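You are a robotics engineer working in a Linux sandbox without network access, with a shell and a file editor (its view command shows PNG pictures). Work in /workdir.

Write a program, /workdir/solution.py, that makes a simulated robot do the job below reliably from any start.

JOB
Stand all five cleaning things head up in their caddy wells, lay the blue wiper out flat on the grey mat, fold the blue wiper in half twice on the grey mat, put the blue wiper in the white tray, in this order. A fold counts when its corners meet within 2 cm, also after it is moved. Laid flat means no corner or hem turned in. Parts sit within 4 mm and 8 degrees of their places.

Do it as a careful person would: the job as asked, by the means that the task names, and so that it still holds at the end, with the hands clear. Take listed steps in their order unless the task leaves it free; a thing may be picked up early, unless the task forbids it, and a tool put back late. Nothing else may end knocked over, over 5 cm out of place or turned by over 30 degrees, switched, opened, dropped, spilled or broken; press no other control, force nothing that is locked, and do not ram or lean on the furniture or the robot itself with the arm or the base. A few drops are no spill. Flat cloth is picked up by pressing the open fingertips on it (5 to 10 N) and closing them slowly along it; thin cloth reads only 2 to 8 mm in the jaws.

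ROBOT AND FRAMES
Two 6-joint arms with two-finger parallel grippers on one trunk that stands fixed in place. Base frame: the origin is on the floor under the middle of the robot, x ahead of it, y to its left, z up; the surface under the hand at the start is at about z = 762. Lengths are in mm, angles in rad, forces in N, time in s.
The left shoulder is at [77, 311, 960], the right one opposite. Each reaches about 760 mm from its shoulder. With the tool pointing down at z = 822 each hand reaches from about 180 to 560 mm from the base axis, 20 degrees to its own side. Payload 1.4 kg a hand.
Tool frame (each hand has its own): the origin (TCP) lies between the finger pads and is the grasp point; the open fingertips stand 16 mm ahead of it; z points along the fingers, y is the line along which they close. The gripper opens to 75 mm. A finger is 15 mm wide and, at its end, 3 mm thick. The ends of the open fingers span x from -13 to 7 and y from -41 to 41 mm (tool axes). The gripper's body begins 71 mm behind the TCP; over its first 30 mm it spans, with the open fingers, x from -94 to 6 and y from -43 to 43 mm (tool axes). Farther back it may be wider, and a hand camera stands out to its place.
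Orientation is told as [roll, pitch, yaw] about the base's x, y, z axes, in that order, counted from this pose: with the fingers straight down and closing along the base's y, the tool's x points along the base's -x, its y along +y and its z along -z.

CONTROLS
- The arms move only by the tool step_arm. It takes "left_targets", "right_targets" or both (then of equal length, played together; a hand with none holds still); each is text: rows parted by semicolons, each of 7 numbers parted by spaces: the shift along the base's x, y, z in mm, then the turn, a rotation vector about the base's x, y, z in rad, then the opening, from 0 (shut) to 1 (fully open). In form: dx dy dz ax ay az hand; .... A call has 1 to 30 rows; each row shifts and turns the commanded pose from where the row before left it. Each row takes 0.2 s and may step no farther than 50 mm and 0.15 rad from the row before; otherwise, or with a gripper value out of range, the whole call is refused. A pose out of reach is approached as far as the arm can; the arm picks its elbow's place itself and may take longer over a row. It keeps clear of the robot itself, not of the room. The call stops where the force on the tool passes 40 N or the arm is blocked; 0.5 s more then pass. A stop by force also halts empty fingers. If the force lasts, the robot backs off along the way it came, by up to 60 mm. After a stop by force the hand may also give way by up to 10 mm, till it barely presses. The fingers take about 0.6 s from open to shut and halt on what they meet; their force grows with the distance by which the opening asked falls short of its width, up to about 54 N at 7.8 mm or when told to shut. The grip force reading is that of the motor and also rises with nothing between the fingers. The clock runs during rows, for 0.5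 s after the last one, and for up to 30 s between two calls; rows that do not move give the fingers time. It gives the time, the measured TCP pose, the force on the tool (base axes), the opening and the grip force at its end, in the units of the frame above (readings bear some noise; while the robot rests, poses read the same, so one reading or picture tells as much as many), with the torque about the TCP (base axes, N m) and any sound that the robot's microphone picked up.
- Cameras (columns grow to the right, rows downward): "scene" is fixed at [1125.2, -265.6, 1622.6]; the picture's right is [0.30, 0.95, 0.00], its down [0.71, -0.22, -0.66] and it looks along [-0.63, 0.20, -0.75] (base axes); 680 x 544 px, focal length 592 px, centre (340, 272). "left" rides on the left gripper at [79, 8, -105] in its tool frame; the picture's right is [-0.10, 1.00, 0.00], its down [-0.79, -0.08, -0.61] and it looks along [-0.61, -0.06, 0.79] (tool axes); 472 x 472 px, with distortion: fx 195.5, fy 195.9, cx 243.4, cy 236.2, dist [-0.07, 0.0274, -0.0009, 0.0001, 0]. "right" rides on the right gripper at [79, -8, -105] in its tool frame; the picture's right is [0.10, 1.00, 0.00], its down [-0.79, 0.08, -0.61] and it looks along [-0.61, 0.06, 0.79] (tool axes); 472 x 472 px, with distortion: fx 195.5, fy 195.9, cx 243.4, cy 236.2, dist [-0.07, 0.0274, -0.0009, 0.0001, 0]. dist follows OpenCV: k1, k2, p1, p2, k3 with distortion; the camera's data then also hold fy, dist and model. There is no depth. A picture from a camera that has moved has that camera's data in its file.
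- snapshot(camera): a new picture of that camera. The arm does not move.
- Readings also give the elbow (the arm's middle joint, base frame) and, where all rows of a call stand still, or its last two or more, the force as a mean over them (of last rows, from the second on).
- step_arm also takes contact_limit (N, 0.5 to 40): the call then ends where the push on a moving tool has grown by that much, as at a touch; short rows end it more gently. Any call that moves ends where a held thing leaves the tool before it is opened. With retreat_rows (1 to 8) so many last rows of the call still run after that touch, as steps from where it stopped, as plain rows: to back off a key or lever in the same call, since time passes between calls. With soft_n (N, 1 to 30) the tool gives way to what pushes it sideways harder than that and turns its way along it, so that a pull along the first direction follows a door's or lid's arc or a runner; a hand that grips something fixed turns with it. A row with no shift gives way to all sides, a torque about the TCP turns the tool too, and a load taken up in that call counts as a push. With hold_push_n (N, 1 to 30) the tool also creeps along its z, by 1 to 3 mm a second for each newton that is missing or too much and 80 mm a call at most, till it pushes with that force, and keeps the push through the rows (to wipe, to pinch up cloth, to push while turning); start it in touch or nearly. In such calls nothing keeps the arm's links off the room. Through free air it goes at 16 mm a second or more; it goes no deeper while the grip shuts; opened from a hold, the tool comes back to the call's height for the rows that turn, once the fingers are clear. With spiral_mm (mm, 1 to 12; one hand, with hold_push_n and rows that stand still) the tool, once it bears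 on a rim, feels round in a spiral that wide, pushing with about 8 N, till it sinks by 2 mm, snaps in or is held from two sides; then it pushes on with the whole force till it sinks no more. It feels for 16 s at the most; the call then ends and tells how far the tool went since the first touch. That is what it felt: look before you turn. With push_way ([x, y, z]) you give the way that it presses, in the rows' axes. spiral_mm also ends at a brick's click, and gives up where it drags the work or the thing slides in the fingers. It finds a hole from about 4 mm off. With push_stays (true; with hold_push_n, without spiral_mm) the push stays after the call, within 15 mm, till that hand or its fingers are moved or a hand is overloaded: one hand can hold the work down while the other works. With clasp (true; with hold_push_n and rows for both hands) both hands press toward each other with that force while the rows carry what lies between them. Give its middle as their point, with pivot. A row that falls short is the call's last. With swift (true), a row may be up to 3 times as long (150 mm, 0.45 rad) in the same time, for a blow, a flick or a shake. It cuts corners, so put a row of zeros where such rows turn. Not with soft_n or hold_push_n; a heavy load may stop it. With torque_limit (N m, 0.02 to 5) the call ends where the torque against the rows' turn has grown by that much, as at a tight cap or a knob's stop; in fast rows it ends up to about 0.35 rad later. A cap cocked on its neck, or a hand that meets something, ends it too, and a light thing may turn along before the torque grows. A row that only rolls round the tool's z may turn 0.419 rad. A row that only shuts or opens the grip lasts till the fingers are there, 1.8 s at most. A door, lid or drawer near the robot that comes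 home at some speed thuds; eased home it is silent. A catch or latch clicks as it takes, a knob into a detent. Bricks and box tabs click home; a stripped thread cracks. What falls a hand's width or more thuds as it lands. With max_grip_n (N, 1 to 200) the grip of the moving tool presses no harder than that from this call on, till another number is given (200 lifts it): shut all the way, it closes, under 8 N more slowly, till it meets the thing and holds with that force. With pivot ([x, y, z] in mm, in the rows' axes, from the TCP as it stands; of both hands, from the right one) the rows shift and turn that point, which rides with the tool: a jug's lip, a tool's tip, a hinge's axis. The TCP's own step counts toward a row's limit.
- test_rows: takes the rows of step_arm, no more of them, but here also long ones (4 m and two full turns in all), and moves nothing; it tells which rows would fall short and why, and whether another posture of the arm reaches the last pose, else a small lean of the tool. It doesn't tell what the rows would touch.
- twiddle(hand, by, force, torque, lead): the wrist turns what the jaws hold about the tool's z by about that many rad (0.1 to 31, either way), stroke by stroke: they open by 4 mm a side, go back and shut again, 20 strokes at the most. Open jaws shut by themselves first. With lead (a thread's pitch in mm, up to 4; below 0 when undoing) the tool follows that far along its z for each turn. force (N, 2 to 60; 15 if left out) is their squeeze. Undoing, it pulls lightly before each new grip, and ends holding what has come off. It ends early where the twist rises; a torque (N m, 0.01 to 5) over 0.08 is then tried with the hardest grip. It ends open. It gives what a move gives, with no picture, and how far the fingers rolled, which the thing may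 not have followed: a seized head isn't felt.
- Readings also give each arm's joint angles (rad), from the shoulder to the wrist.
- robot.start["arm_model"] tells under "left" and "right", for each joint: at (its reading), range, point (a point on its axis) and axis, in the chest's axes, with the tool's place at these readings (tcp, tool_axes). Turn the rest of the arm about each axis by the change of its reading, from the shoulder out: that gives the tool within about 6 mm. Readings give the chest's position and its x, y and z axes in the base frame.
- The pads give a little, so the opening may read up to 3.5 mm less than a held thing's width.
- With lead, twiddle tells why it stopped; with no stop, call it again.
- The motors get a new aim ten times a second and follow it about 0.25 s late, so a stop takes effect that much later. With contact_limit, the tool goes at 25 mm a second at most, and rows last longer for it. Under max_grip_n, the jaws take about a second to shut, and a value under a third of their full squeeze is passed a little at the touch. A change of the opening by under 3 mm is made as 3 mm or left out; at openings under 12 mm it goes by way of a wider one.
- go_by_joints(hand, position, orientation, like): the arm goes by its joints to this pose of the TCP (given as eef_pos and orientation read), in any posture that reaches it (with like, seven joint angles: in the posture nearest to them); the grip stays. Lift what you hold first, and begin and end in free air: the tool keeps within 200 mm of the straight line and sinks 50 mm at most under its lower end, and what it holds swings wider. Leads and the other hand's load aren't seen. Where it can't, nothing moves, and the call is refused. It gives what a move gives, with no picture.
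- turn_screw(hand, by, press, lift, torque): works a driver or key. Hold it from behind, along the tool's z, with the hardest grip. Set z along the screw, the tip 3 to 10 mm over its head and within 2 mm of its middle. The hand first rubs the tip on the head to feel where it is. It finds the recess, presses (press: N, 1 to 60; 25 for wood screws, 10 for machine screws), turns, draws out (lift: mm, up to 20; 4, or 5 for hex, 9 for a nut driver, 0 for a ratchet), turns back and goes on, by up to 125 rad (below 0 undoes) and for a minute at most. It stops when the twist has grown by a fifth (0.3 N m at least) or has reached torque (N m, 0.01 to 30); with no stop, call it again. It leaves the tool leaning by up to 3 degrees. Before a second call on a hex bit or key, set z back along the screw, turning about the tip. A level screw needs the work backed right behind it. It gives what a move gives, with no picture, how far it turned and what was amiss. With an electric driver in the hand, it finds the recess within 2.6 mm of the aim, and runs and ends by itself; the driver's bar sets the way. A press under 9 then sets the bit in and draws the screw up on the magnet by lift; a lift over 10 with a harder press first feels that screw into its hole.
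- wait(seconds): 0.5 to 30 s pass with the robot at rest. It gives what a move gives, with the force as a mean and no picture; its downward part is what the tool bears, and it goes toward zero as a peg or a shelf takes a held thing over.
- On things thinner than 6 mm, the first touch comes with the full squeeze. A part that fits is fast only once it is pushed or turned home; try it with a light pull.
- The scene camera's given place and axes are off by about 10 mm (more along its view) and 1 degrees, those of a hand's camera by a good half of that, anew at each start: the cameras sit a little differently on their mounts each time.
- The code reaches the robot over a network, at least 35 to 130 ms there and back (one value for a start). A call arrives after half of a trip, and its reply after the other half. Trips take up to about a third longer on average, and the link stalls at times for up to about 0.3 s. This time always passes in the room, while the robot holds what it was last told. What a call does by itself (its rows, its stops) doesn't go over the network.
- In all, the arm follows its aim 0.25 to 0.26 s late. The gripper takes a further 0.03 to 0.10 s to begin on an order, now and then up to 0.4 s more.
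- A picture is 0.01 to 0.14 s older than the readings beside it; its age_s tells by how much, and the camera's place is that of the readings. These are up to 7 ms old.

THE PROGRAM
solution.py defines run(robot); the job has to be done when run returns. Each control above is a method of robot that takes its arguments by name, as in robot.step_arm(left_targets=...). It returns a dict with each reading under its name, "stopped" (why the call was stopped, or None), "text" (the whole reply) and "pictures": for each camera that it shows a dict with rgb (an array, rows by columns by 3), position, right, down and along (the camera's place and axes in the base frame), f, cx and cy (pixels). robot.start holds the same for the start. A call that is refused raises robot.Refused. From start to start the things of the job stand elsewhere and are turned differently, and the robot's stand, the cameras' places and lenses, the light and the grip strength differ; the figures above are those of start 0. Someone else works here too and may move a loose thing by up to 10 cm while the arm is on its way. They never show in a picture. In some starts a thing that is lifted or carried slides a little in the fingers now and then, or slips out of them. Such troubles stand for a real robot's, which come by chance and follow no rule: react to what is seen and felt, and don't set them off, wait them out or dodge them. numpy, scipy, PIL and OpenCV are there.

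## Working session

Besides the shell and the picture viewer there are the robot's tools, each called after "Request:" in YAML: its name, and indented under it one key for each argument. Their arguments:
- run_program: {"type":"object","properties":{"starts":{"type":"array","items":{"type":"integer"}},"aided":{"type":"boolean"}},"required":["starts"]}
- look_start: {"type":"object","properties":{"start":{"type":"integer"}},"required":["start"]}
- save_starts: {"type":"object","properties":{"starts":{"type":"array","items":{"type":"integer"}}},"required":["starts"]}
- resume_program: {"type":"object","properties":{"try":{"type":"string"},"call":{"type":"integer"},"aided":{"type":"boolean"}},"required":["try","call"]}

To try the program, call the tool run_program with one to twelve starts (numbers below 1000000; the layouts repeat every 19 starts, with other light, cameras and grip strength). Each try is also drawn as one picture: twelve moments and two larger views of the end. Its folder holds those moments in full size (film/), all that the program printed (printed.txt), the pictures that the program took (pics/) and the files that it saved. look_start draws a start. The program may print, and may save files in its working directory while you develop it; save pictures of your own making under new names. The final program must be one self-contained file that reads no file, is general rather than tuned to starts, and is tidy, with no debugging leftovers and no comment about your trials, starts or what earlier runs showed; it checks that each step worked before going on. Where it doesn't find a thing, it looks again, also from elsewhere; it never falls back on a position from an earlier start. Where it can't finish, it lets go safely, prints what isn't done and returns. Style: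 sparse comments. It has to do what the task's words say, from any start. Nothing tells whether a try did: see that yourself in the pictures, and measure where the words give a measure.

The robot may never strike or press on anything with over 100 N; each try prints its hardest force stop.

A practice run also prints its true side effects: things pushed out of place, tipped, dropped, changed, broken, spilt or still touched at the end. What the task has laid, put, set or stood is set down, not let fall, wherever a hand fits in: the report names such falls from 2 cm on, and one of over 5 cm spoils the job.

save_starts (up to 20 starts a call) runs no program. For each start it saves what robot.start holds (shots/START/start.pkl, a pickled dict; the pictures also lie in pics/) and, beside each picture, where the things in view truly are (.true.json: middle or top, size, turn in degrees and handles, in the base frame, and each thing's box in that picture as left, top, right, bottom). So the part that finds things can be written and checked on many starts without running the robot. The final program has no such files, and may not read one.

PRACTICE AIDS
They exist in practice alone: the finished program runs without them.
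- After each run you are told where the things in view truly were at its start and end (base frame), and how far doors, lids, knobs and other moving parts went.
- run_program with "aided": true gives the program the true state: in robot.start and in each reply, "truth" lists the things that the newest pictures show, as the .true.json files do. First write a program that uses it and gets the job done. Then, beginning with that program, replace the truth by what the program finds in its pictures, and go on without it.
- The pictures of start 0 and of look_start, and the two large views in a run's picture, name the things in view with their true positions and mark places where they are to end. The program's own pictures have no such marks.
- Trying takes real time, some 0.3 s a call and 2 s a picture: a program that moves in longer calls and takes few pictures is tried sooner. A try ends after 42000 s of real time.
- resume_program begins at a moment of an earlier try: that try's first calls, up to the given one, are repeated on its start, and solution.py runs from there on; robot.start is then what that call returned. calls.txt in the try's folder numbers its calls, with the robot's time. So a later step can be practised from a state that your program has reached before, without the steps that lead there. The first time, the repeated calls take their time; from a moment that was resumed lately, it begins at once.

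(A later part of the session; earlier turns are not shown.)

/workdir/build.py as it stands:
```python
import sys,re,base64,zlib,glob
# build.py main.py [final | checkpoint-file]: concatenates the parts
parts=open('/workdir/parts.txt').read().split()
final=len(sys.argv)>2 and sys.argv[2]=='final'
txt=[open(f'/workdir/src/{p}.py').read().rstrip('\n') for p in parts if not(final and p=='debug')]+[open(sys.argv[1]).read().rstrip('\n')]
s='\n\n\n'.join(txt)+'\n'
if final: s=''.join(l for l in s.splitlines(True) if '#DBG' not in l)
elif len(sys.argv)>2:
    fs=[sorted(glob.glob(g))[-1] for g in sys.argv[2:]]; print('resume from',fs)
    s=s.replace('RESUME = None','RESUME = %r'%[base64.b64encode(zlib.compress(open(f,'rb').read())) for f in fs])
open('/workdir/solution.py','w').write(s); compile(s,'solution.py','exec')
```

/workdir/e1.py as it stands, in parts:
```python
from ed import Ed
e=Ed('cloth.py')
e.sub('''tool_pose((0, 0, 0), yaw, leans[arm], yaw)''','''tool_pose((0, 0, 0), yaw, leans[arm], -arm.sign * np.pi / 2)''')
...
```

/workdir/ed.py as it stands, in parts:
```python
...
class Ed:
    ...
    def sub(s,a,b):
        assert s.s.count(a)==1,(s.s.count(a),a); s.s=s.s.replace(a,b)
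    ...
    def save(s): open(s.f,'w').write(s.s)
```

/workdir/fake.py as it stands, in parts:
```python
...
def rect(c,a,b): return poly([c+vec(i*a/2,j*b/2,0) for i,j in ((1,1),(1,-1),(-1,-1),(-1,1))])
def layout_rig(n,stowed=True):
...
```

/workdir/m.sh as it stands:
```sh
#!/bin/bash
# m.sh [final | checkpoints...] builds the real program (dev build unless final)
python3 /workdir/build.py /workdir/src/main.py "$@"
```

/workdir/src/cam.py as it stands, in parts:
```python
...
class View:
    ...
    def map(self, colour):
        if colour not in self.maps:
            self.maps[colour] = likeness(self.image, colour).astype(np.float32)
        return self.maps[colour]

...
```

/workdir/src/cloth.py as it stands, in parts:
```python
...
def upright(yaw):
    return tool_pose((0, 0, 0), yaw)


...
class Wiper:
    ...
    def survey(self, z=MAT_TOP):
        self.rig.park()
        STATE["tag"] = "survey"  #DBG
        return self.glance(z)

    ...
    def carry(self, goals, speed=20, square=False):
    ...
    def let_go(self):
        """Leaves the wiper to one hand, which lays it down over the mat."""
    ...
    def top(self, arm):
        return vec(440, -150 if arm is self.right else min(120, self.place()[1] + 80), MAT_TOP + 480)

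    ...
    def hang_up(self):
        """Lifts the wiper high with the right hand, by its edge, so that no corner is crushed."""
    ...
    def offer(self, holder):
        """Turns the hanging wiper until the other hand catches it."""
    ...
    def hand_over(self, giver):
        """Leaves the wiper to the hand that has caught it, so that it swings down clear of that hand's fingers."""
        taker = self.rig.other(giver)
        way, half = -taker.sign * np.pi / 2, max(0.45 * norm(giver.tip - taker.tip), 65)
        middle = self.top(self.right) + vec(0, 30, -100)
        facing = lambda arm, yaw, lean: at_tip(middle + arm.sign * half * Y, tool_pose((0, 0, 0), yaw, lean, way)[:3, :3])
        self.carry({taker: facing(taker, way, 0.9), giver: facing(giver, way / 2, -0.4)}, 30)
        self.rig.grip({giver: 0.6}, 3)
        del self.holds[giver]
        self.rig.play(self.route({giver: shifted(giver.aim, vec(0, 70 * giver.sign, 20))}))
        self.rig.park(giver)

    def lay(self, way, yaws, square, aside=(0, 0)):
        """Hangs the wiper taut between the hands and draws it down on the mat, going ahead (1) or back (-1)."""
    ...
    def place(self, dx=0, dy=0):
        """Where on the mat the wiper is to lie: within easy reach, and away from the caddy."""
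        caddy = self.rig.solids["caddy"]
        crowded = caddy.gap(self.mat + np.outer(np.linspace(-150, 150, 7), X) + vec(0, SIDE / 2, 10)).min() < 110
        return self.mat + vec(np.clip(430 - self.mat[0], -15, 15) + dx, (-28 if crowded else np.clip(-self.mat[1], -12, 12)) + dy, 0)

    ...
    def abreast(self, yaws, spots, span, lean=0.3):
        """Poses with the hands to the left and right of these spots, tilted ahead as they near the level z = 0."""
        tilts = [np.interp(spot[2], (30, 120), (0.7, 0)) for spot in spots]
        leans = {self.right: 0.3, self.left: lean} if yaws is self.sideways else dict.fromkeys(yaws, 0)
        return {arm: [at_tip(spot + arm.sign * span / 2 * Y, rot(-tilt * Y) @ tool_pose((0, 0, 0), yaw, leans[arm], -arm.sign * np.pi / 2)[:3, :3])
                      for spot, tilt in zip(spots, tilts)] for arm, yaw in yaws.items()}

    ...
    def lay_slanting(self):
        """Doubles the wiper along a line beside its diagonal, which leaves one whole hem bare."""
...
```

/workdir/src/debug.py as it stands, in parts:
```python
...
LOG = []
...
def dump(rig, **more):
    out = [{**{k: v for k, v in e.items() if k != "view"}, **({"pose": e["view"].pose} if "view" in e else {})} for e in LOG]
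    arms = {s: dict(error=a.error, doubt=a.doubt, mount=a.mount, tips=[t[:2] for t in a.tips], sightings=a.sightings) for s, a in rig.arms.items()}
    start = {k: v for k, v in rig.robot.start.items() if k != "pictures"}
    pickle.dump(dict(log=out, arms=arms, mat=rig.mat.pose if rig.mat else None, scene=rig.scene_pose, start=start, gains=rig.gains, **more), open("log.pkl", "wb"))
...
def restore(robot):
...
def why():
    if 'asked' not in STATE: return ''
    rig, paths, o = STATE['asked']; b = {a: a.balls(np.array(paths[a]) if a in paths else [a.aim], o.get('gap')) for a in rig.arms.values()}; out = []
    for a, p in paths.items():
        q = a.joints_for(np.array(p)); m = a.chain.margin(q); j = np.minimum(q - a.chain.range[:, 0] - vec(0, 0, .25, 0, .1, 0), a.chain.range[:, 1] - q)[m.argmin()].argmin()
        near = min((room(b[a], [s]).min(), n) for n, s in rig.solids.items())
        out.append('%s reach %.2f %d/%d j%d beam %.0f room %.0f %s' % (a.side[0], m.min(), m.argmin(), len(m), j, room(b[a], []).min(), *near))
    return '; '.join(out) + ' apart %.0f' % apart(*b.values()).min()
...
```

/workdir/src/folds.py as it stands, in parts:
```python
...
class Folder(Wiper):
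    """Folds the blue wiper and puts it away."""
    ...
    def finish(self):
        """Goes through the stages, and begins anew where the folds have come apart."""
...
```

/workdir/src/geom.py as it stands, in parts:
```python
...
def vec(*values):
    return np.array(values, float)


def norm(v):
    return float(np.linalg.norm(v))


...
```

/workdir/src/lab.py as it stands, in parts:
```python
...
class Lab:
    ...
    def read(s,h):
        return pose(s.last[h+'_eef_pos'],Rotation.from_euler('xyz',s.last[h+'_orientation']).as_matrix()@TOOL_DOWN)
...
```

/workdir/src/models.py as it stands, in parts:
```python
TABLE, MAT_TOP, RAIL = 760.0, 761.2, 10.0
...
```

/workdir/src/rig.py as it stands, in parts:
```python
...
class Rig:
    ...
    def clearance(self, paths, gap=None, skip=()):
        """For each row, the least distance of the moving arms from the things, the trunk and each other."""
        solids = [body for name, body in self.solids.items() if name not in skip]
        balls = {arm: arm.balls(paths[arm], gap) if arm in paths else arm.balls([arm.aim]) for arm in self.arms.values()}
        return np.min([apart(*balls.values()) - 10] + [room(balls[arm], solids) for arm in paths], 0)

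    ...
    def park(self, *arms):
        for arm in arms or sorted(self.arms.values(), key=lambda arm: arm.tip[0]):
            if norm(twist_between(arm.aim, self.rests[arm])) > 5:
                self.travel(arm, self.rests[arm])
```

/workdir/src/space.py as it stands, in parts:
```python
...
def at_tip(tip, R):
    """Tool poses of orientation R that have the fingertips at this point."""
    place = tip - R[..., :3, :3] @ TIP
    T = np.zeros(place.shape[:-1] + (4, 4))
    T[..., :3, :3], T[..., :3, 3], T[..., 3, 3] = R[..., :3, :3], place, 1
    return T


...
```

```bash
cd /workdir && cat src/rig.py src/space.py src/arm.py; cat t_f.py
```

```text
class Trouble(Exception):
    """Something that the current step can't cope with."""


def between(A, B, count):
    twist = twist_between(A, B)
    return [nudged(A, twist * (k + 1) / count) for k in range(count)]


def steps_for(A, B, speed):
    twist = twist_between(A, B)
    return max(1, int(np.ceil(max(norm(twist[:3]) / speed, norm(twist[3:]) * 335 / speed))))


def find_square(view, colour, half, z):
    """Pose of the level rectangle of this colour that stands out best from the table."""
    cell, best = 6.0, (-1.0, None)
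    ticks = np.arange(-150, 151) * cell
    for yaw in np.radians(np.arange(-45, 45, 5)):
        frame = pose((450, 0, z), rot(yaw * Z))
        points = apply(frame, np.stack(np.meshgrid(ticks, ticks, [0], indexing="ij"), -1)[:, :, 0])
        own, table = (view.evidence(points, name)[0] for name in (colour, "table"))
        inner, outer = (tuple(np.round(2 * (np.array(half)[::-1] + more) / cell).astype(int) | 1) for more in (-3, 20))
        total = lambda image, size: cv2.boxFilter(image, -1, size, normalize=False, borderType=cv2.BORDER_CONSTANT)
        ring = (total(table - own, outer) - total(table - own, inner)) / (np.prod(outer) - np.prod(inner))
        score = (total(own - table, inner) / np.prod(inner) + ring) / 2
        at = np.unravel_index(score.argmax(), score.shape)
        if score[at] > best[0]:
            best = (float(score[at]), pose(points[at], frame[:3, :3]))
    return best[1]


def rest_pose(arm, eye):
    """The pose beside the robot in which the arm hides the least of the table from this eye."""
    sights = unit(np.array(list(itertools.product(range(250, 701, 50), range(-300, 251, 50), [TABLE]))) - eye)
    poses = [tool_pose(level(arm.chain.base) + reach * heading(way) + 1010 * Z, way - 0.1 * arm.sign, 0.15, way)
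             for reach, way in zip((232, 232, 380, 380), arm.sign * vec(0.6, 1.0, 1.4, 1.8))]
    centres, radii = arm.balls(poses)
    hides = np.linalg.norm(np.cross((centres - eye)[:, :, None], sights), axis=-1) < radii[:, None] + 15
    return poses[hides.any(1).sum(1).argmin()]


class Rig:
    """The robot: motion in true poses, and pictures with true camera poses."""

    def __init__(self, robot):
        self.robot = robot
        self.arms = {side: Arm(robot.start, side) for side in SIDES}
        self.left, self.right = self.arms["left"], self.arms["right"]
        self.gains = {camera: vec(1.06, 1, 1) for camera in ("scene", *SIDES)}
        self.rests = {arm: rest_pose(arm, vec(*robot.start["pictures"]["scene"]["position"])) for arm in self.arms.values()}
        self.scene_pose = self.mat = None
        self.solids = {}
        self.reply = robot.start

    def other(self, arm):
        return self.right if arm is self.left else self.left

    def note(self, reply):
        self.reply = reply
        for arm in self.arms.values():
            arm.take(reply)

    def wait(self, seconds):
        self.note(self.robot.wait(seconds=seconds))

    def play(self, paths, openings=None, **options):
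        """Plays one row for each true pose; False if the robot stopped or fell short."""
        count = max(len(path) for path in paths.values())
        commands, grips = {}, {}
        for arm, path in paths.items():
            path = np.array(list(path) + [path[-1]] * (count - len(path)))
            joints = arm.joints_for(path)
            if (arm.chain.margin(joints) < min(-0.03, arm.chain.margin(arm.joints) - 0.03)).any():
                raise Trouble(f"a move lies beyond the {arm.side} arm's reach")
            commands[arm] = arm.chain.forward(joints)
            grips[arm] = np.broadcast_to((openings or {}).get(arm, arm.opening), count)
        rows = {arm: [] for arm in paths}
        for k in range(count):
            before = {arm: commands[arm][k - 1] if k else arm.command for arm in paths}
            parts = max(steps_for(before[arm], commands[arm][k], 147 if options.get("swift") else 49) for arm in paths)
            for arm in paths:
                twist = twist_between(before[arm], commands[arm][k]) / parts
                twist[np.abs(twist) < vec(*[0.02] * 3, *[1e-4] * 3)] = 0
                rows[arm] += [np.r_[twist, grips[arm][k]]] * parts
        for first in range(0, len(rows[arm]), 30):
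            batch = {arm: rows[arm][first:first + 30] for arm in paths}
            text = {arm.side + "_targets": ";".join(" ".join(f"{v:.5f}" for v in row) for row in batch[arm]) for arm in paths}
            self.note(self.robot.step_arm(**text, **options))
            stopped = self.reply["stopped"] or any("out of reach" in key for key in self.reply)
            for arm in paths:
                arm.opening = batch[arm][-1][6]
                for row in batch[arm]:
                    arm.command = nudged(arm.command, row[:6])
                trace(self, arm, batch[arm], options)  #DBG
                if stopped or "hold_push_n" in options or "soft_n" in options:
                    arm.command = arm.reading
                if stopped and np.ptp(grips[arm]):
                    arm.opening = min(1.0, arm.gap / 75)
            if stopped:
                log("stopped", self.reply["stopped"], [self.reply[key] for key in self.reply if "out of reach" in key])  #DBG
                return False
        return True

    def plan(self, goals, speed=40, starts=None):
        """Straight moves, together, through one pose or a list of poses for each arm."""
        stops = {arm: [starts[arm] if starts else arm.aim, *np.reshape(goal, (-1, 4, 4))] for arm, goal in goals.items()}
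        paths = {arm: [] for arm in goals}
        for k in range(1, len(next(iter(stops.values())))):
            count = max(steps_for(way[k - 1], way[k], speed) for way in stops.values())
            for arm, way in stops.items():
                paths[arm] += between(way[k - 1], way[k], count)
        return paths

    def move(self, goals, speed=40, openings=None, **options):
        return self.play(self.plan(goals, speed), openings, **options)

    def clearance(self, paths, gap=None, skip=()):
        """For each row, the least distance of the moving arms from the things, the trunk and each other."""
        solids = [body for name, body in self.solids.items() if name not in skip]
        balls = {arm: arm.balls(paths[arm], gap) if arm in paths else arm.balls([arm.aim]) for arm in self.arms.values()}
        return np.min([apart(*balls.values()) - 10] + [room(balls[arm], solids) for arm in paths], 0)

    def allows(self, paths, margin=6, **options):
        STATE["asked"] = (self, paths, options)  #DBG
        return all(arm.reaches(path, 0.02).all() for arm, path in paths.items()) and self.clearance(paths, **options).min() > margin

    def travel(self, arm, goal, opening=None):
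        """Swings the arm to a pose, over or round what is in the way."""
        if arm.tip[2] < TABLE + 35:
            self.play({arm: leaned(arm, between(arm.aim, shifted(arm.aim, 60 * Z), 3))})
        start, gap = arm.aim, max(arm.gap, 75 * (opening or 0))
        lowest = lambda path: np.min((lambda centres, radii: centres[..., 2] - radii)(*arm.balls(path, gap)), -1)
        floor = min(TABLE + 80, lowest([start, goal]).min() - 3)
        ends = self.clearance({arm: [start, goal]}, gap)
        if ends[1] < -4:
            raise Trouble(f"there is no room for the {arm.side} arm")
        raised = lambda T, z, aside=0: leaned(arm, shifted(T, vec(0, aside * arm.sign, max(0, z - T[2, 3]))))[0]
        ways = [[]] + [[raised(start, z, aside), raised(goal, z, aside)] for aside in (0, 70) for z in (860, 920, 980, 1040)]
        ways += [[raised(start, z), self.rests[arm], raised(goal, z)] for z in (920, 1020)]
        for margin in (min(25, ends.min() - 3), min(8, ends.min() - 5)):
            for way in ways:
                stops = [start, *way, goal]
                path = np.concatenate([self.joint_path(arm, a, b) for a, b in zip(stops, stops[1:])])
                if self.allows({arm: path}, margin, gap=gap) and lowest(path).min() > floor:
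                    if self.play({arm: path}, None if opening is None else {arm: opening}):
                        return
                    raise Trouble(f"the {arm.side} arm was stopped on its way")
        raise Trouble(f"there is no free way for the {arm.side} arm")

    def settle(self, goals, within=1.2, tries=3):
        """Aims beyond the goals by what the joints' friction holds the tools back."""
        for _ in range(tries):
            misses = {arm: level(tip_of(goal) - arm.tip) for arm, goal in goals.items()}
            aims = {arm: [shifted(arm.aim, miss)] for arm, miss in misses.items() if within < norm(miss) < 15}
            if not aims:
                break
            self.play(aims)

    def joint_path(self, arm, start, goal, speed=42):
        first, last = arm.joints_for(np.array([start, goal]))
        rough = arm.tool_at(np.linspace(first, last, 7))
        count = max(steps_for(a, b, speed / 6) for a, b in zip(rough, rough[1:]))
        return arm.tool_at(np.linspace(first, last, count + 1)[1:])

    def grip(self, openings, rows=1, **options):
        still = {arm: [arm.aim] * rows for arm in openings}
        ramps = {arm: np.linspace(arm.opening, value, rows + 1)[1:] for arm, value in openings.items()}
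        return self.play(still, ramps, **options)

    def look(self, camera, picture=None):
        picture = picture or self.robot.snapshot(camera=camera)["pictures"][camera]
        view = View(picture, self.gains[camera])
        view.name = camera
        if camera in self.arms:
            arm = self.arms[camera]
            view.pose = arm.pose @ arm.true_mount()
            for corners in (PALM, finger_corners(arm.gap, -1), finger_corners(arm.gap, 1)):
                view.cover(apply(arm.pose, corners))
        elif self.scene_pose is not None:
            view.pose = self.scene_pose
        for arm in self.arms.values():
            if arm.side != camera and self.scene_pose is not None:
                view.cover_balls(*arm.balls(arm.pose))
        record(self, view, picture)  #DBG
        return view

    def balance(self, view):
        ticks = np.linspace(-0.9, 0.9, 25)
        points = apply(self.mat.pose, np.stack(np.meshgrid(*np.outer(MAT_HALF, ticks), [0]), -1).reshape(-1, 3))
        pixels = view.project(points)
        colours = view.sample(pixels[view.shows(pixels)])
        colours = colours[likeness(colours, "white") > 0.1]
        if len(colours) > 40:
            grey = np.median(colours, 0)
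            self.gains[view.name] = self.gains[view.name] * (140 if view.name == "scene" else grey[1]) / grey

    def find_mat(self):
        """Finds the mat, which then is the landmark for all cameras."""
        view = self.look("scene")
        self.mat = Body(MAT, find_square(view, "white", MAT_HALF, MAT_TOP))
        self.balance(view)
        view, fits = self.look("scene"), []
        for shift in (0, 35 * X, -35 * X, 35 * Y, -35 * Y):
            mat = Body(MAT, shifted(self.mat.pose, shift), spread_of((15, 15, 0.01), (0.001, 0.001, 4)))
            view.pose, view.spread = view.told, spread_of(10, 0.7)
            align([view], [mat], (14, 8, 4, 2, 2))
            fits.append((mat.share, mat.pose, view.pose))
            if mat.share > 0.75:
                break
        share, self.mat.pose, place = max(fits, key=lambda fit: fit[0])
        log("mat share %.2f" % share, len(fits))  #DBG
        self.scene_pose = place if share > 0.5 else None
        return share > 0.5

    def learn(self, arm):
        """Takes a picture with the hand's camera and improves the arm's model from the mat in it."""
        view = self.look(arm.side)
        self.register(arm, view)
        return view

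    def register(self, arm, view):
        told, spread, wide = view.pose, arm.camera_spread(arm.joints), spread_of(25, 4)
        doubt = np.sqrt(np.diag(spread))
        starts = [(told, spread, 4 + 3 * doubt[:3].max() + 630 * doubt[3:].max()), (told, wide, 28)]
        if not arm.sightings:
            starts += [(shifted(told, self.mat.pose[:3, 3] - find_square(view, "white", MAT_HALF, MAT_TOP)[:3, 3]), wide, 40)]
        found = share = 0
        for view.pose, view.spread, reach in starts:
            align([view], [self.mat], [r for r in (40, 28, 18, 12, 8, 5) if r <= reach] + [3, 2, 2])
            if self.mat.found > 1.12 * found:
                found, share, best = self.mat.found, self.mat.share, (view.pose, view.info)
            if share > 0.88:
                break
        view.pose, view.spread = told, None
        log("register", arm.side, "found %.0f share %.2f" % (found, share), found and twist_between(told, best[0]) * vec(1, 1, 1, 57.3, 57.3, 57.3))  #DBG
        if found < 50 or share < 0.5:
            return False
        view.pose, view.info = best
        if not self.left.sightings + self.right.sightings:
            # The hand knows its place better than the scene camera knows the mat's.
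            shift = level((arm.reading - view.pose @ inv(arm.mount))[:3, 3])
            view.pose, self.mat.pose, self.scene_pose = (shifted(T, shift) for T in (view.pose, self.mat.pose, self.scene_pose))
        arm.add_sighting(view, arm.joints)
        arm.calibrate()
        return True

    def calibrate(self, arm):
        """Shows the mat to the hand's camera from several postures."""
        centre, side = self.mat.pose[:3, 3], arm.sign
        looks = [(-20, 20, 235, 0.0, 0.15, 0.0), (10, 110, 200, -0.9, 0.3, -0.6), (30, -40, 180, 0.7, 0.35, 0.0),
                 (110, 90, 190, -1.5, 0.55, 0.0), (-70, 120, 170, -0.5, 0.5, -1.6), (-60, 10, 240, 0.2, 0.55, 0.2),
                 (-40, 170, 230, -1.3, 0.3, 1.0), (230, 30, 155, -0.3, 0.45, -0.3)]
        for x, y, z, yaw, lean, way in looks:
            place = centre + vec(x, y * side, z)
            place[0] = max(place[0], 350)
            for back in range(0, 300, 15):
                goal = tool_pose(place - back * unit((place - arm.chain.base) * vec(1, 1, 0)), yaw * side, lean, way * side)
                if arm.reaches(goal, 0.08):
                    self.play({arm: self.joint_path(arm, arm.aim, goal)}, {arm: 1.0})
                    self.wait(0.5)
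                    view = self.look(arm.side)
                    if self.register(arm, view):
                        if len(arm.sightings) == 1:
                            self.balance(view)
                        arm.add_fingertips(view)
                    break
        if len(arm.sightings) < 3:
            raise Trouble(f"the {arm.side} hand's camera could not be calibrated on the mat")
        arm.calibrate()

    def park(self, *arms):
        for arm in arms or sorted(self.arms.values(), key=lambda arm: arm.tip[0]):
            if norm(twist_between(arm.aim, self.rests[arm])) > 5:
                self.travel(arm, self.rests[arm])
def apart(first, second):
    """Least distance between two arms' balls, for each of their poses."""
    (a, ra), (b, rb) = ((centres[..., radii > 3.5, :], radii[radii > 3.5]) for centres, radii in (first, second))
    squares = (a ** 2).sum(-1)[..., None] + (b ** 2).sum(-1)[..., None, :] - 2 * a @ np.swapaxes(b, -1, -2)
    return (np.sqrt(np.maximum(squares, 0)) - ra[:, None] - rb).min((-1, -2))


def nearness(balls, solid):
    centres, radii = balls
    near = np.linalg.norm(centres - solid.pose[:3, 3], axis=-1) < radii + solid.shape.length + solid.shape.radius + 40
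    gap = np.full(near.shape, 200.0)
    gap[near] = solid.gap(centres[near])
    return (gap - radii).min(-1)


def room(balls, solids):
    """Least distance of the balls from the robot's trunk and these bodies, for each pose."""
    centres, radii = balls
    gaps = [(BEAM.gap(centres[..., :-12, :]) - radii[:-12]).min(-1) - 8, BEAM.gap(centres[..., -13, :]) - 48]
    return np.min(gaps + [nearness(balls, solid) for solid in solids], 0)


def level(v):
    return np.asarray(v) * vec(1, 1, 0)


def tip_of(T):
    return T[..., :3, :3] @ TIP + T[..., :3, 3]


def at_tip(tip, R):
    """Tool poses of orientation R that have the fingertips at this point."""
    place = tip - R[..., :3, :3] @ TIP
    T = np.zeros(place.shape[:-1] + (4, 4))
    T[..., :3, :3], T[..., :3, 3], T[..., 3, 3] = R[..., :3, :3], place, 1
    return T


def leaned(arm, path, square=False, margin=0.1):
    """The poses, leaned outward no more than the arm's reach asks; if square, only about the line of the fingertips."""
    path = np.reshape(path, (-1, 4, 4))
    tips = tip_of(path)
    axes = -path[:, :3, 1] if square else np.cross(unit(level(tips - arm.chain.base)), Z)

    def by(leans):
        turned = Rotation.from_rotvec((axes * leans[..., None]).reshape(-1, 3)).as_matrix()
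        return at_tip(tips, turned.reshape(leans.shape + (3, 3)) @ path[:, :3, :3])

    leans = np.arange(0, 1.5, 0.05)
    margins = arm.chain.margin(arm.joints_for(by(np.tile(leans[:, None], len(path)))))
    least = leans[(np.minimum(margins, margin) - leans[:, None] * 1e-3).argmax(0)]
    if len(path) > 2:
        least[:-1] = ndimage.uniform_filter1d(ndimage.maximum_filter1d(least, 3), 3)[:-1]
    return by(least)
FINGERTIP, TIP = vec(5.1, 39.1, 16.0), vec(2, 0, 15)
# A finger is a triangular plate. Along the tool's z: its far edge and its half thickness.
FINGER = [(13.5, -9, 2), (8, -13, 2.5), (1, -19, 3.2), (-7, -26, 4.2), (-16, -35, 5.6), (-27, -48, 7.7),
          (-40, -66, 10.2), (-58, -94, 13.5)]
PALM = np.array(list(itertools.product((-95, -18), (-50, 50), (-62, -230))), float)


def hand_balls(gap):
    """Balls (x, y, z, radius) that fill the hand, in the tool frame."""
    balls = [(x, way * (gap / 2 + r), z, r) for z, edge, r in FINGER for way in (-1, 1)
             for x in np.linspace(edge + r, 7 - r, 5)]
    balls += [(x, y, -87, 18) for x in (-82, -57, -32, -8) for y in (-28, 0, 28)]
    balls += [(-44, 0, z, 31) for z in (-110, -140, -170, -200)]
    return np.array(balls + [(5, 0, -123, 7), (25, 0, -123, 7), (45, 0, -123, 7), (81, 0, -121, 23)], float)


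def finger_corners(gap, way):
    """Corners of a solid a little larger than one finger, in the tool frame."""
    sections = [(17.5, -6, 2)] + FINGER
    return np.array([(x, way * (gap / 2 + y), z) for z, edge, r in sections for x in (edge - 1, 9) for y in (-2, 2 * r + 2)])


class Arm:
    """One arm, with a model of how its true pose departs from the readings, learned from its camera."""

    # Joint offsets, base shift and turn, camera shift and turn, sag, play.
    USUAL = np.r_[np.zeros(10), np.radians(-0.6), np.zeros(7), np.radians([0.05, 0.08, 0.4, 0.21, 0.17])]
    DOUBT = np.r_[np.radians([0.5, 0.5, 0.8, 4, 3, 4]), 18, 10, 4, np.radians([0.25, 0.6, 1.2]),
                  4, 4, 9, np.radians([0.45] * 3), np.radians([0.03, 0.06, 0.2, 0.15, 0.12])]
    STIFFNESS = vec(80, 80, 80, 10, 10, 10)

    def __init__(self, start, side):
        self.side, self.sign = side, 1 if side == "left" else -1
        self.chain = Chain(start, side)
        self.error, self.doubt = self.USUAL.copy(), np.diag(self.DOUBT ** 2)
        self.sightings, self.tips = [], []
        self.opening, self.load = 1.0, np.zeros((0, 4))
        self.take(start)
        self.command = self.reading
        self.mount = inv(self.reading) @ View(start["pictures"][side]).told
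        self.calibrate()

    def take(self, reply):
        get = lambda key: np.array(reply[f"{self.side}_{key}"], float)
        self.reading = pose(get("eef_pos"), Rotation.from_euler("xyz", get("orientation")).as_matrix() @ TOOL_DOWN)
        self.joints = self.chain.inverse(self.reading)
        self.force, self.gap, self.squeeze = get("contact_force"), float(get("finger_gap")), float(get("finger_force"))

    def slack(self, q, error):
        loads = self.chain.loads(q)
        slack = error[:6] + loads * np.r_[0, error[18:21], 0, 0]
        return slack + np.tanh(loads * 10) * np.r_[0, 0, 0, error[21:23], 0]

    def footing(self, error):
        return nudged(pose(self.chain.base), error[6:12]) @ pose(-self.chain.base)

    def tool_at(self, q, error=None):
        error = self.error if error is None else error
        return self.footing(error) @ self.chain.forward(q + self.slack(q, error))

    def true_mount(self, error=None):
        return self.mount @ nudged(np.eye(4), (self.error if error is None else error)[12:18])

    def joints_for(self, T):
        q = self.chain.inverse(inv(self.footing(self.error)) @ T)
        return q - self.slack(q - self.slack(q, self.error), self.error)

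    def pushing(self, T, force, point=TIP):
        """The aim at which the soft joints make the tool, held up at T, push with this force."""
        q = self.joints_for(T)
        tool, points, axes = self.chain.frames(q)
        torques = (np.cross(apply(tool, point) - points, force) * axes).sum(1) / 1000
        return T @ inv(self.tool_at(q)) @ self.tool_at(q + torques / self.STIFFNESS)

    def reaches(self, T, margin=0.04):
        return self.chain.margin(self.joints_for(np.asarray(T))) > margin

    def balls(self, T, gap=None):
        """Centres and radii of balls that fill the load, the hand and the arm at tool poses T."""
        hand = np.r_[self.load, hand_balls(self.gap if gap is None else gap)]
        T = np.asarray(T)
        points = self.chain.frames(self.joints_for(T))[1]
        links = [points[..., j, :] * (1 - f) + points[..., j + 1, :] * f for j in (1, 2) for f in (0.2, 0.4, 0.6, 0.8, 1)]
        links = np.stack(links + [points[..., 4, :], points[..., 0, :]], -2) + self.error[6:9]
        centres = hand[:, :3] @ np.swapaxes(T[..., :3, :3], -1, -2) + T[..., None, :3, 3]
        return np.concatenate([centres, links], -2), np.r_[hand[:, 3], [44] * 10, 60, 50]

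    @property
    def pose(self):
        return self.tool_at(self.joints)

    @property
    def aim(self):
        return self.tool_at(self.chain.inverse(self.command))

    @property
    def tip(self):
        return apply(self.pose, TIP)

    def camera_spread(self, q):
        camera = lambda error: self.tool_at(q, error) @ self.true_mount(error)
        now = camera(self.error)
        J = np.array([twist_between(now, camera(self.error + step)) for step in np.diag(self.DOUBT) * 0.01]).T
        J /= self.DOUBT * 0.01
        return J @ self.doubt @ J.T + spread_of(0.7, 0.15)

    def add_sighting(self, view, q):
        noise = spread_of(0.4, 0.1)
        values, vectors = np.linalg.eigh(view.info @ np.linalg.inv(np.eye(6) + noise @ view.info))
        self.sightings.append((q, view.pose, (vectors * np.sqrt(np.maximum(values, 0))).T))

    def add_fingertips(self, view):
        """Measures the points of the open fingers where they stand against the mat."""
        for way in (-1, 1):
            point = FINGERTIP * vec(1, way, 1)
            u, v = np.round(view.pixels(apply(inv(self.true_mount()), point))).astype(int)
            patch = view.image[v - 24:v + 25, u - 22:u + 23].mean(2)
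            dark = cv2.resize(patch, None, fx=4, fy=4, interpolation=cv2.INTER_CUBIC) < 0.68 * np.median(patch[:8])
            labels = ndimage.label(dark)[0]
            dark &= labels == np.bincount(labels[-1], dark[-1]).argmax()
            rows = np.flatnonzero(dark.any(1))
            if len(rows) and 8 < rows[0] < 170 and np.median(view.map("mat")[v - 24:v + 4, u - 22:u + 23]) > 0.7:
                columns = np.nonzero(dark[rows[0]:rows[0] + 8])[1]
                if np.ptp(columns) < 32 and not dark[:rows[0] + 12, [0, -1]].any():
                    apex = (vec(columns.mean(), rows[0] - 0.5) + 0.5) / 4 - 0.5 + (u - 22, v - 24)
                    self.tips.append((point, apex, view.pixels))

    def calibrate(self):
        # In the middle of its field the grasp point is read nearly right, however the hand is tilted.
        middle = tool_pose((400, 280 * self.sign, 850))
        blank = (self.chain.inverse(middle), np.eye(4), np.zeros((6, 6)))
        q, seen, roots = (np.array(column) for column in zip(blank, *self.sightings))
        near = lambda apex, reach: sum(norm(apex - tip[1]) < reach for tip in self.tips)
        agreeing = [tip for tip in self.tips if 2 * near(tip[1], 2) > near(tip[1], 55)]

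        def misses(scaled):
            error = self.USUAL + scaled * self.DOUBT
            mount, tools = self.true_mount(error), self.tool_at(q, error)
            cameras = tools @ mount
            turn = Rotation.from_matrix(cameras[:, :3, :3] @ seen[:, :3, :3].transpose(0, 2, 1)).as_rotvec()
            twist = np.c_[cameras[:, :3, 3] - seen[:, :3, 3], turn]
            tips = [(pixels(apply(inv(mount), point)) - apex) / 0.6 for point, apex, pixels in agreeing]
            return np.r_[(roots @ twist[..., None]).ravel(), np.ravel(tips), (tools[0] - middle)[:3, 3] / 6, scaled]

        first = (self.error - self.USUAL) / self.DOUBT
        fit = optimize.least_squares(misses, first, loss="soft_l1", f_scale=2.5, max_nfev=15)
        self.error = self.USUAL + fit.x * self.DOUBT
        self.doubt = np.linalg.inv(fit.jac.T @ fit.jac + 0.1 * np.eye(len(first))) * np.outer(self.DOUBT, self.DOUBT)
exec(open('fake.py').read())
import time
msgs=[]
def log(*a): msgs.append(' '.join(map(str,a)))
LOG.append({})
def pairs(*a): pass
def trace(*a): pass
def rr(c,a,b,t): return poly([c+rot(t*Z)@vec(i*a/2,j*b/2,0) for i,j in ((1,1),(1,-1),(-1,-1),(-1,1))])
Folder.pushed_along=lambda *a:0*Z
def locate_tray(rig): return rig.solids['tray'].pose
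for n in map(int,sys.argv[1:]):
    rig=layout_rig(n); w=Folder(rig); rig.park(); msgs.clear(); rig.robot.taut=262; R=rig.right; t0=time.process_time(); out=[]
    play=rig.play; worst=[200,'']
    def pl(paths,*a,**k):
        c=rig.clearance({a:np.array(p) for a,p in paths.items()}).min() if len({len(p) for p in paths.values()})==1 else 200
        if c<worst[0]: worst[:]=round(c),st
        return play(paths,*a,**k)
    rig.play=pl
    def setg(f):
        def g(z): w.sheet=f(); return w.sheet
        w.glance=g
    try:
        w.sheet=rect(w.place(),294,294); st='one'
        tn=lambda: bearing(R.pose[:3,2])-.45; setg(lambda: rr(level(R.tip-33*R.pose[:3,1])+rot(tn()*Z)@vec(-19+75,-21+147,0),150,294,tn()))
        w.fold_once(); rig.robot.taut=None; T=tn(); Q=rot(T*Z); out.append((round(T,2),w.sheet.quad()[0][0].round(),(w.sheet.middle-w.mat)[1].round()))
        st='two'; c=[w.sheet.middle]
        def g():
            if R.tip[2]<900 and R in w.holds: c[0]=level(R.tip)+Q@vec(-13,122,0); return rr(c[0],150,294,T)
            return rr(c[0]+75*Q@Y,150,144,T)
        setg(g); w.fold_again(); out.append([m[5:32] for m in msgs if 'NOTE arc' in m or 'course' in m])
        st='tray'; f=rig.robot.reply
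        def rep(): r=f(); r['right_finger_gap']=max(8,r['right_finger_gap']); return r
        rig.robot.reply=rep
        setg(lambda: rect(level(R.tip)+40*Y,147,144) if R.tip[2]<900 and R in w.holds else rect(rig.solids['tray'].pose[:3,3],147,147))
        w.put_away()
        print(n,'ok',w.mat[:2],out,[m[-18:] for m in msgs if 'over rim' in m],worst,round(time.process_time()-t0))
    except Trouble as t: print(n,st,w.mat[:2],out,t,why())
```

```bash
cd /workdir && cat > t_h.py <<'EOF'
exec(open('fake.py').read())
import time
msgs=[]
def log(*a): msgs.append(' '.join(map(str,a)))
LOG.append({})
def pairs(*a): pass
def trace(*a): pass
def own_corners(rig): return np.zeros((4,3))
for n in map(int,sys.argv[1:]):
  res=[]
  for hang,way in ((190,1.0),(230,0.6),(260,1.7),(330,1.2)):
    rig=layout_rig(n); w=Folder(rig); rig.park(); msgs.clear(); R,L=rig.right,rig.left
    play=rig.play; worst=[200,'']; st='up'
    def pl(paths,*a,**k):
        c=rig.clearance({a:np.array(p) for a,p in paths.items()}).min() if len({len(p) for p in paths.values()})==1 else 200
        if c<worst[0]: worst[:]=round(c),st
        return play(paths,*a,**k)
    rig.play=pl
    w.lowest=lambda views,guess: next(iter(w.holds)).tip-H*Z+vec(10,10,0)
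    w.section=lambda views,point,ways: (point,80,np.sign(ways[-1])*way)
    try:
        w.sheet=rect(w.place(),294,294); H=hang
        w.hang_up(); st='offer1'; w.offer(R)
        st='over1'; w.hand_over(R); H=hang+60
        st='offer2'; w.offer(L)
        st='over2'; w.hand_over(L); H=340
        st='offer3'; w.offer(R)
        st='abreast'; yaws={R:-1.2,L:-np.pi/2}
        w.carry(w.abreast(yaws, [vec(440, w.mat[1] / 2 - 20, MAT_TOP + 290)], norm(L.tip-R.tip) - 20))
        res.append('ok %s t%.0f'%(worst,rig.robot.t))
    except Trouble as t: res.append('%s %s %s'%(st,str(t)[:30],why()))
  print(n,w.mat[:2],*res,sep='\n    ')
EOF
./m.sh >/dev/null; (timeout 550 python3 t_h.py 0 1 2 4 6 > /tmp/a.txt 2>&1 & timeout 550 python3 t_h.py 8 12 15 18 7 > /tmp/b.txt 2>&1; wait); cat /tmp/a.txt /tmp/b.txt | cut -c1-220
```

```text
0
    [455. -50.]
    ok [24, 'offer3'] t106
    ok [24, 'offer3'] t110
    ok [24, 'offer3'] t109
    offer3 there is no room to carry the  r reach -0.60 9/35 j3 beam 251 room 140 alcohol dispenser apart 428
1
    [ 455. -100.]
    offer2 there is no free way for the r r reach -0.76 29/31 j3 beam 150 room 140 alcohol dispenser apart 226
    offer2 there is no free way for the r r reach -0.76 29/31 j3 beam 150 room 140 alcohol dispenser apart 226
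    offer2 there is no free way for the r r reach -0.76 29/31 j3 beam 150 room 140 alcohol dispenser apart 226
    offer2 there is no free way for the r r reach -0.76 29/31 j3 beam 150 room 140 alcohol dispenser apart 226
2
    [405. -50.]
    offer2 there is no free way for the r r reach -0.39 26/28 j3 beam 150 room 139 tray apart 222
    offer2 there is no free way for the r r reach -0.39 26/28 j3 beam 150 room 139 tray apart 222
    offer2 there is no free way for the r r reach -0.39 26/28 j3 beam 150 room 139 tray apart 222
    offer2 there is no free way for the r r reach -0.39 26/28 j3 beam 150 room 139 tray apart 222
4
    [505.  50.]
    ok [24, 'offer3'] t105
    ok [24, 'offer3'] t109
    ok [24, 'offer3'] t108
    offer3 there is no room to carry the  r reach -0.60 9/35 j3 beam 251 room 140 alcohol dispenser apart 428
6
    [405.   0.]
    ok [9, 'up'] t106
    ok [9, 'up'] t110
    ok [9, 'up'] t109
    offer3 there is no room to carry the  r reach -0.60 9/35 j3 beam 251 room 140 alcohol dispenser apart 428
8
    [455.  50.]
    ok [7, 'up'] t107
    ok [7, 'up'] t110
    ok [7, 'up'] t109
    offer3 there is no room to carry the  r reach -0.60 9/35 j3 beam 251 room 140 alcohol dispenser apart 428
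12
    [405.  50.]
    ok [-2, 'up'] t106
    ok [-2, 'up'] t110
    ok [-2, 'up'] t109
    offer3 there is no room to carry the  r reach -0.60 9/35 j3 beam 251 room 140 alcohol dispenser apart 428
15
    [455.  50.]
    ok [8, 'up'] t106
    ok [8, 'up'] t110
    ok [8, 'up'] t109
    offer3 there is no room to carry the  r reach -0.60 9/35 j3 beam 251 room 140 alcohol dispenser apart 428
18
    [ 455. -100.]
    offer2 there is no free way for the r r reach -0.76 29/31 j3 beam 150 room 140 alcohol dispenser apart 226
    offer2 there is no free way for the r r reach -0.76 29/31 j3 beam 150 room 140 alcohol dispenser apart 226
    offer2 there is no free way for the r r reach -0.76 29/31 j3 beam 150 room 140 alcohol dispenser apart 226
    offer2 there is no free way for the r r reach -0.76 29/31 j3 beam 150 room 140 alcohol dispenser apart 226
7
    [405. 100.]
    ok [11, 'up'] t107
    ok [11, 'up'] t110
    ok [11, 'up'] t110
    offer3 there is no room to carry the  r reach -0.60 9/35 j3 beam 251 room 140 alcohol dispenser apart 428
```

```bash
cd /workdir && PYTHONPATH=. python3 - <<'EOF'
from ed import Ed
e=Ed('cloth.py')
e.sub("min(120, self.place()[1] + 80)","np.clip(self.place()[1] + 80, 50, 120)")
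e.sub("""        self.rig.park(giver)
""","""        self.rig.park(giver)
        self.carry({taker: at_tip(self.top(taker), upright(way / 3))}, 30)
""")
e.save()
EOF
./m.sh >/dev/null; (timeout 550 python3 t_h.py 0 1 2 4 > /tmp/a.txt 2>&1 & timeout 550 python3 t_h.py 12 18 7 > /tmp/b.txt 2>&1; wait); cat /tmp/a.txt /tmp/b.txt | cut -c1-220; cat src/exp_v.py; ls runs/117_start84/cp*; cat ed.py
```

```text
0
    [455. -50.]
    ok [24, 'offer3'] t109
    ok [24, 'offer3'] t113
    ok [24, 'offer3'] t112
    ok [3, 'offer2'] t110
1
    [ 455. -100.]
    ok [6, 'up'] t108
    ok [6, 'up'] t112
    ok [6, 'up'] t111
    ok [3, 'offer2'] t110
2
    [405. -50.]
    ok [9, 'up'] t109
    ok [9, 'up'] t113
    ok [9, 'up'] t112
    ok [3, 'offer2'] t111
4
    [505.  50.]
    ok [24, 'offer3'] t108
    ok [24, 'offer3'] t112
    ok [24, 'offer3'] t111
    ok [3, 'offer2'] t110
12
    [405.  50.]
    ok [-2, 'up'] t109
    ok [-2, 'up'] t113
    ok [-2, 'up'] t112
    ok [-2, 'up'] t111
18
    [ 455. -100.]
    ok [6, 'up'] t108
    ok [6, 'up'] t112
    ok [6, 'up'] t111
    ok [3, 'offer2'] t110
7
    [405. 100.]
    ok [11, 'up'] t109
    ok [11, 'up'] t113
    ok [11, 'up'] t112
    ok [3, 'offer2'] t111
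def peers(w, point, tag, arm):
    rig = w.rig
    for way, lean, ahead, z in ((0.2, 0.6, 45, 35), (-0.8, 0.6, 45, 35), (-1.57, 0.0, -10, 30), (-1.57, 0.7, 45, 35), (-2.2, 0.0, -20, 30), (-2.1, 0.5, 35, 35)):
        T = at_tip(vec(*point[:2], MAT_TOP + z) + ahead * heading(way), tool_pose((0, 0, 0), way, lean, way)[:3, :3])
        try:
            if not rig.allows({arm: [T]}, 8, gap=75): log("NOTE no", way, lean, why()); continue
            rig.travel(arm, T, 1.0); rig.wait(0.5); STATE["tag"] = tag; rig.learn(arm); log("NOTE peer", way, lean)
        except Trouble as t: log("NOTE no", way, lean, t)
    rig.park(arm)


def run(robot):
    rig, more = restore(robot); w = Folder(rig); arm = rig.right
    try:
        w.survey()
        w.fold_once()
        peers(w, w.sheet.quad()[2], "peer1", rig.left)
        slide = w.slide
        def slow(poses, lag=0 * Z):
            for T in [poses[0], poses[1], *between(poses[1], poses[2], 3)]:
                rig.move({arm: arm.pushing(T, -1.2 * Z)}, 7); STATE["tag"] = "plough"; rig.look("right"); log("NOTE", arm.tip - tip_of(T), arm.force)
            slide(poses[-1:], lag)
        w.slide = slow
        with suppress(Trouble):
            w.fold_again()
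        rig.park()
        peers(w, w.sheet.quad()[2], "peer2", rig.left)
    except Exception: import traceback; log(traceback.format_exc()[-700:])
    dump(rig)
runs/117_start84/cp_0054_cal.pkl
runs/117_start84/cp_0063_found.pkl
runs/117_start84/cp_0086_stowed.pkl
runs/117_start84/cp_0095_found.pkl
runs/117_start84/cp_0118_stowed.pkl
runs/117_start84/cp_0141_stowed.pkl
runs/117_start84/cp_0164_stowed.pkl
runs/117_start84/cp_0195_stowed.pkl
runs/117_start84/cp_0218_stowed.pkl
runs/117_start84/cp_0227_found.pkl
runs/117_start84/cp_0227_stage0.pkl
runs/117_start84/cp_0229_spread.pkl
runs/117_start84/cp_0274_spread.pkl
runs/117_start84/cp_0319_spread.pkl
runs/117_start84/cp_0383_spread.pkl
runs/117_start84/cp_0411_spread.pkl
runs/117_start84/cp_0419_stage1.pkl
runs/117_start84/cp_0445_stage2.pkl
runs/117_start84/cp_0467_stage0.pkl
runs/117_start84/cp_0469_spread.pkl
runs/117_start84/cp_0512_spread.pkl
runs/117_start84/cp_0539_spread.pkl
runs/117_start84/cp_0547_stage1.pkl
runs/117_start84/cp_0572_stage2.pkl
runs/117_start84/cp_0593_stage3.pkl
runs/117_start84/cp_0621_stage0.pkl
runs/117_start84/cp_0623_spread.pkl
runs/117_start84/cp_0684_spread.pkl
runs/117_start84/cp_0712_spread.pkl
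runs/117_start84/cp_0720_stage1.pkl
runs/117_start84/cp_0747_stage2.pkl
runs/117_start84/cp_0770_stage0.pkl
runs/117_start84/cp_0772_spread.pkl
import re
class Ed:
    def __init__(s,f): s.f='/workdir/src/'+f; s.s=open(s.f).read()
    def sub(s,a,b):
        assert s.s.count(a)==1,(s.s.count(a),a); s.s=s.s.replace(a,b)
    def method(s,name,new):
        m=re.search(r'(    @staticmethod\n)?    def %s\(.*?(?=\n    def |\n    @|\n\n\n|\Z)'%name,s.s,re.S); assert m,name
        rest=s.s[m.end():]; s.s=s.s[:m.start()]+(new.rstrip('\n')+('' if rest.startswith('\n\n') else '\n') if new else '')+(rest if new else rest[1:])
    def save(s): open(s.f,'w').write(s.s)
```

```bash
cd /workdir && cat > src/exp_v.py <<'EOF'
def run(robot):
    rig, more = restore(robot); w = Folder(rig); arm = rig.right
    try:
        w.survey()
        w.sheet.corners = []
        try:
            w.lay_slanting()
        except Trouble as t:
            log("TROUBLE", t, why()); w.let_go()
        w.finish(); log("NOTE DONE")
    except Late: log("TROUBLE LATE")
    except Exception: import traceback; log(traceback.format_exc()[-700:])
    dump(rig)
EOF
python3 build.py src/exp_v.py runs/117_start84/cp_0419_stage1.pkl; cat sp.sh lg.sh; df -h /workdir | tail -1
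```

```text
resume from ['runs/117_start84/cp_0419_stage1.pkl']
#!/bin/bash
# sp.sh NNN [starts] : compact spreading history
for d in runs/$1_start${2:-*}; do echo "== ${d#runs/}"; grep -E 'SURVEY|CHOICE|TROUBLE|flaws|ironed|span|PAIRS|NOTE turned' $d/dbg.txt | sed -E 's/^\[[0-9]+ (#[0-9]+)\] SURVEY open ([0-9.]+) area [0-9.]+ misfit (\[[^]]*\]).*/\n\1 S\2/; s/^\[[0-9]+ #[0-9]+\] //; s/span ([0-9]+).*/sp\1/; s/ironed.*/iron/; s/ [rl] reach .*//; s/CHOICE //; s/NOTE //; s/\. +/ /g; s/\.\]/]/g; s/ rel .*//' | tr '\n' ' ' | sed -E 's/ +/ /g; s/ #/ | #/g'; echo; done
#!/bin/bash
# lg.sh run_startN [regex] : compact log
grep -vE 'register|refined|pressed|tray 0' runs/$1/dbg.txt | grep -E "${2:-.}" | sed -E 's/^\[[0-9]+ //; s/ xy \[[^]]*\]//; s/\. +/ /g; s/, /,/g; s/ +/ /g' | cut -c1-${W:-140}
/dev/vda        252G  2.7G   79G   4% /
```

Request:
resume_program:
  try: "117_start84"
  call: 419
  aided: true

```text
start 84: the program ran to its end; ended at 1356 s after 350 calls; force stops 0; side effects: none; picture: runs/119_start84/film.png
truly, at the start (base frame, mm): cleaning caddy middle [611.0, 398.0, 778.0], turned -58.0 degrees; alcohol dispenser middle [416.0, 303.0, 806.0], turned -81.0 degrees; swab tube middle [417.0, 563.0, 803.0], turned -175.0 degrees; flux pen middle [265.0, 374.0, 767.0], turned 3.0 degrees; board brush middle [339.0, 380.0, 776.0], turned 4.0 degrees; cleaning gel bottle middle [345.0, 492.0, 804.0], turned 33.0 degrees; blue wiper middle [346.0, -326.0, 778.0], its own corners [[289.0, -260.0, 761.0], [323.0, -385.0, 763.0], [345.0, -394.0, 788.0], [391.0, -211.0, 761.0]], 28% lying open; grey mat top [455.0, 50.0, 762.0], turned -90.0 degrees; wiper tray top [631.0, -288.0, 764.0], turned -89.0 degrees
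truly, at the end (base frame, mm): cleaning caddy middle [610.0, 397.0, 778.0], turned -58.0 degrees; alcohol dispenser middle [569.0, 462.0, 812.0], turned -109.0 degrees; swab tube middle [598.0, 417.0, 809.0], turned 172.0 degrees; flux pen middle [618.0, 386.0, 826.0], turned 44.0 degrees; board brush middle [636.0, 357.0, 830.0], turned 122.0 degrees; cleaning gel bottle middle [656.0, 325.0, 810.0], turned 5.0 degrees; blue wiper middle [337.0, -38.0, 769.0], its own corners [[345.0, -196.0, 761.0], [349.0, 65.0, 772.0], [414.0, 134.0, 763.0], [452.0, -150.0, 768.0]], 54% lying open; grey mat top [455.0, 50.0, 762.0], turned -90.0 degrees; wiper tray top [631.0, -288.0, 764.0], turned -89.0 degrees; white tray middle [631.0, -288.0, 772.0], turned -89.0 degrees
```

```bash
cd /workdir; W=170 ./lg.sh 119_start84 'NOTE|TROUBLE|PAIRS|SURVEY|span' | sed -E 's/misfit \[[^]]*\] quad.*//' 
```

```text
#422] SURVEY open 0.98 area 0.98 
#443] NOTE tip [ -14 -54 -265.] left [[-32,85,206],[32,51,62],[5,-11,-20],[12,40,43]]
#443] NOTE section [62 82 78.] [35 23.] 80 -2.6
#449] NOTE caught 1.9 [[-86,51,160],[4,8,18],[-55,-58,-63],[-18,-18,-3]]
#465] NOTE tip [ 19 19 -230.] right [[3,-2,-6],[-15,-1,234],[36,-41,88],[3,-33,218]]
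#465] NOTE section [38 38 42.] [-3 6.] 70 1.2
#470] NOTE caught 1.3 [[13,3,-57],[-4,6,183],[15,-5,29],[14,-26,168]]
#471] TROUBLE the fingers don't hold the blue wiper r reach 0.18 10/11 j3 beam 241 room 140 alcohol dispenser; l reach 0.14 10/11 j3 beam 386 room 140 alcohol dispenser a
#480] SURVEY open 0.24 area 0.23 
#498] TROUBLE the blue wiper hangs folded l reach 0.34 0/12 j4 beam 159 room 140 alcohol dispenser apart 101
#505] SURVEY open 0.17 area 0.19 
#527] NOTE tip [ -65 23 -293.] left [[31,-34,1],[74,-24,191],[132,-37,179],[2,6,-10]]
#527] NOTE section [98 64 46.] [ 34 -20.] 100 -1.0
#533] NOTE caught 1.9 [[17,-36,-47],[52,-33,144],[108,-45,131],[-9,13,-54]]
#539] span 289 [ 1.6 -4.6 1.6] [1.1 2.6 2 ]
#549] SURVEY open 0.61 area 0.67 
#549] NOTE hems [0.8,11.7]
#567] span 219 [ 1.4 -2.5 1.6] [1.4 3.7 2.7]
#578] SURVEY open 0.97 area 0.98 
#586] NOTE flaws 11 5 [9 4 2 2.] [8 4 3 1.] [3.9 3.4 3.3 3.3] true [7 7 4 5.]
#601] span 270 [ 1.3 -4.5 1.1] [ 3.6 4.1 -0.1]
#612] SURVEY open 0.5 area 0.49 
#612] PAIRS 1 [15 3.] rel [[0,0,12],[-14,-5,11],[-32,282,2],[-30,282,4]]
#612] NOTE misfit 6 26 [22 7 2 2.] True [ 404 -106 793.] 0.07
#614] NOTE under [-7.6 -1.2 -0.5] [-1.3 -2.2 2.5]
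#615] NOTE pushed [43 48 3]
#616] NOTE under [-3.2 -2.2 -0.8] [-1.7 -1.2 0.3]
#617] NOTE pushed [14 52 3]
#618] NOTE under [-1.2 -5 -0.9] [-1.7 -1.7 0.5]
#619] NOTE pushed [ 1 43 3]
#622] NOTE clamp 2.3
#622] NOTE course 1.15 back 170 x -65 6
#624] SURVEY open 0.44 area 0.44 
#628] PAIRS drawn [11 4.] rel [[0,0,6],[-10,-4,10],[-133,261,2],[-131,262,5]]
#628] NOTE trailing [ 5 -8 0.] [2 2 4 5.]
#631] NOTE arc [-65.2 -9.4 26.1]
#635] SURVEY open 0.3 area 0.30 
#638] PAIRS 2 [39 65 63 31 30 4.] rel [[0,0,3],[0,-39,3],[-21,-62,2],[-23,-59,3]]
#638] NOTE misfit 55 22 [28 10 2 13.] True
#641] NOTE quad [[-177,-127],[1,-125],[23,29],[-95,58]]
#641] TROUBLE SETBACK the second fold came out askew r reach 0.28 1/2 j2 beam 154 room 140 alcohol dispenser apart 283
#643] SURVEY open 0.3 area 0.30 
#664] NOTE tip [ -2 -2 -280.] left [[62,-9,271],[20,-10,202],[-44,-40,-3],[31,-21,-7]]
#664] NOTE section [ 98 100 80.] [-20 -7.] 100 -2.7
#670] NOTE caught 1.7 [[51,-16,217],[9,-20,152],[-57,-44,-51],[42,-44,-50]]
#686] NOTE tip [ 6 -33 -272.] right [[-19,53,52],[4,12,-5],[-29,35,81],[-33,39,202]]
#686] NOTE section [110 62 116.] [ 3 -5.] 100 -0.2
#692] NOTE caught 2.1 [[7,51,5],[19,13,-53],[5,38,34],[-6,39,154]]
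#708] NOTE tip [ 5 -72 -291.] left [[-9,85,35],[-19,109,251],[-13,121,212],[10,-5,-7]]
#708] NOTE section [ 90 106 84.] [-15 34.] 100 -2.7
#713] NOTE caught 2.3 [[-14,-5,-14],[-33,59,205],[-26,72,167],[-10,-60,-53]]
#717] span 242 [ 5 -5.9 1.5] [0.9 3.9 0.9]
#727] SURVEY open 0.48 area 0.48 
#727] NOTE hems [3.8,11.1,13.1]
#750] NOTE tip [ 21 7 -292.] left [[41,-17,271],[-13,35,79],[5,-7,-7],[-29,-61,106]]
#750] NOTE section [56 40 46.] [-20 9.] 50 0.1
#756] NOTE caught 1.7 [[67,-25,223],[13,3,31],[59,-33,-48],[-3,-83,66]]
#762] span 283 [ 1 -2.8 0.8] [1.4 2.5 2.3]
#769] TROUBLE LATE
```

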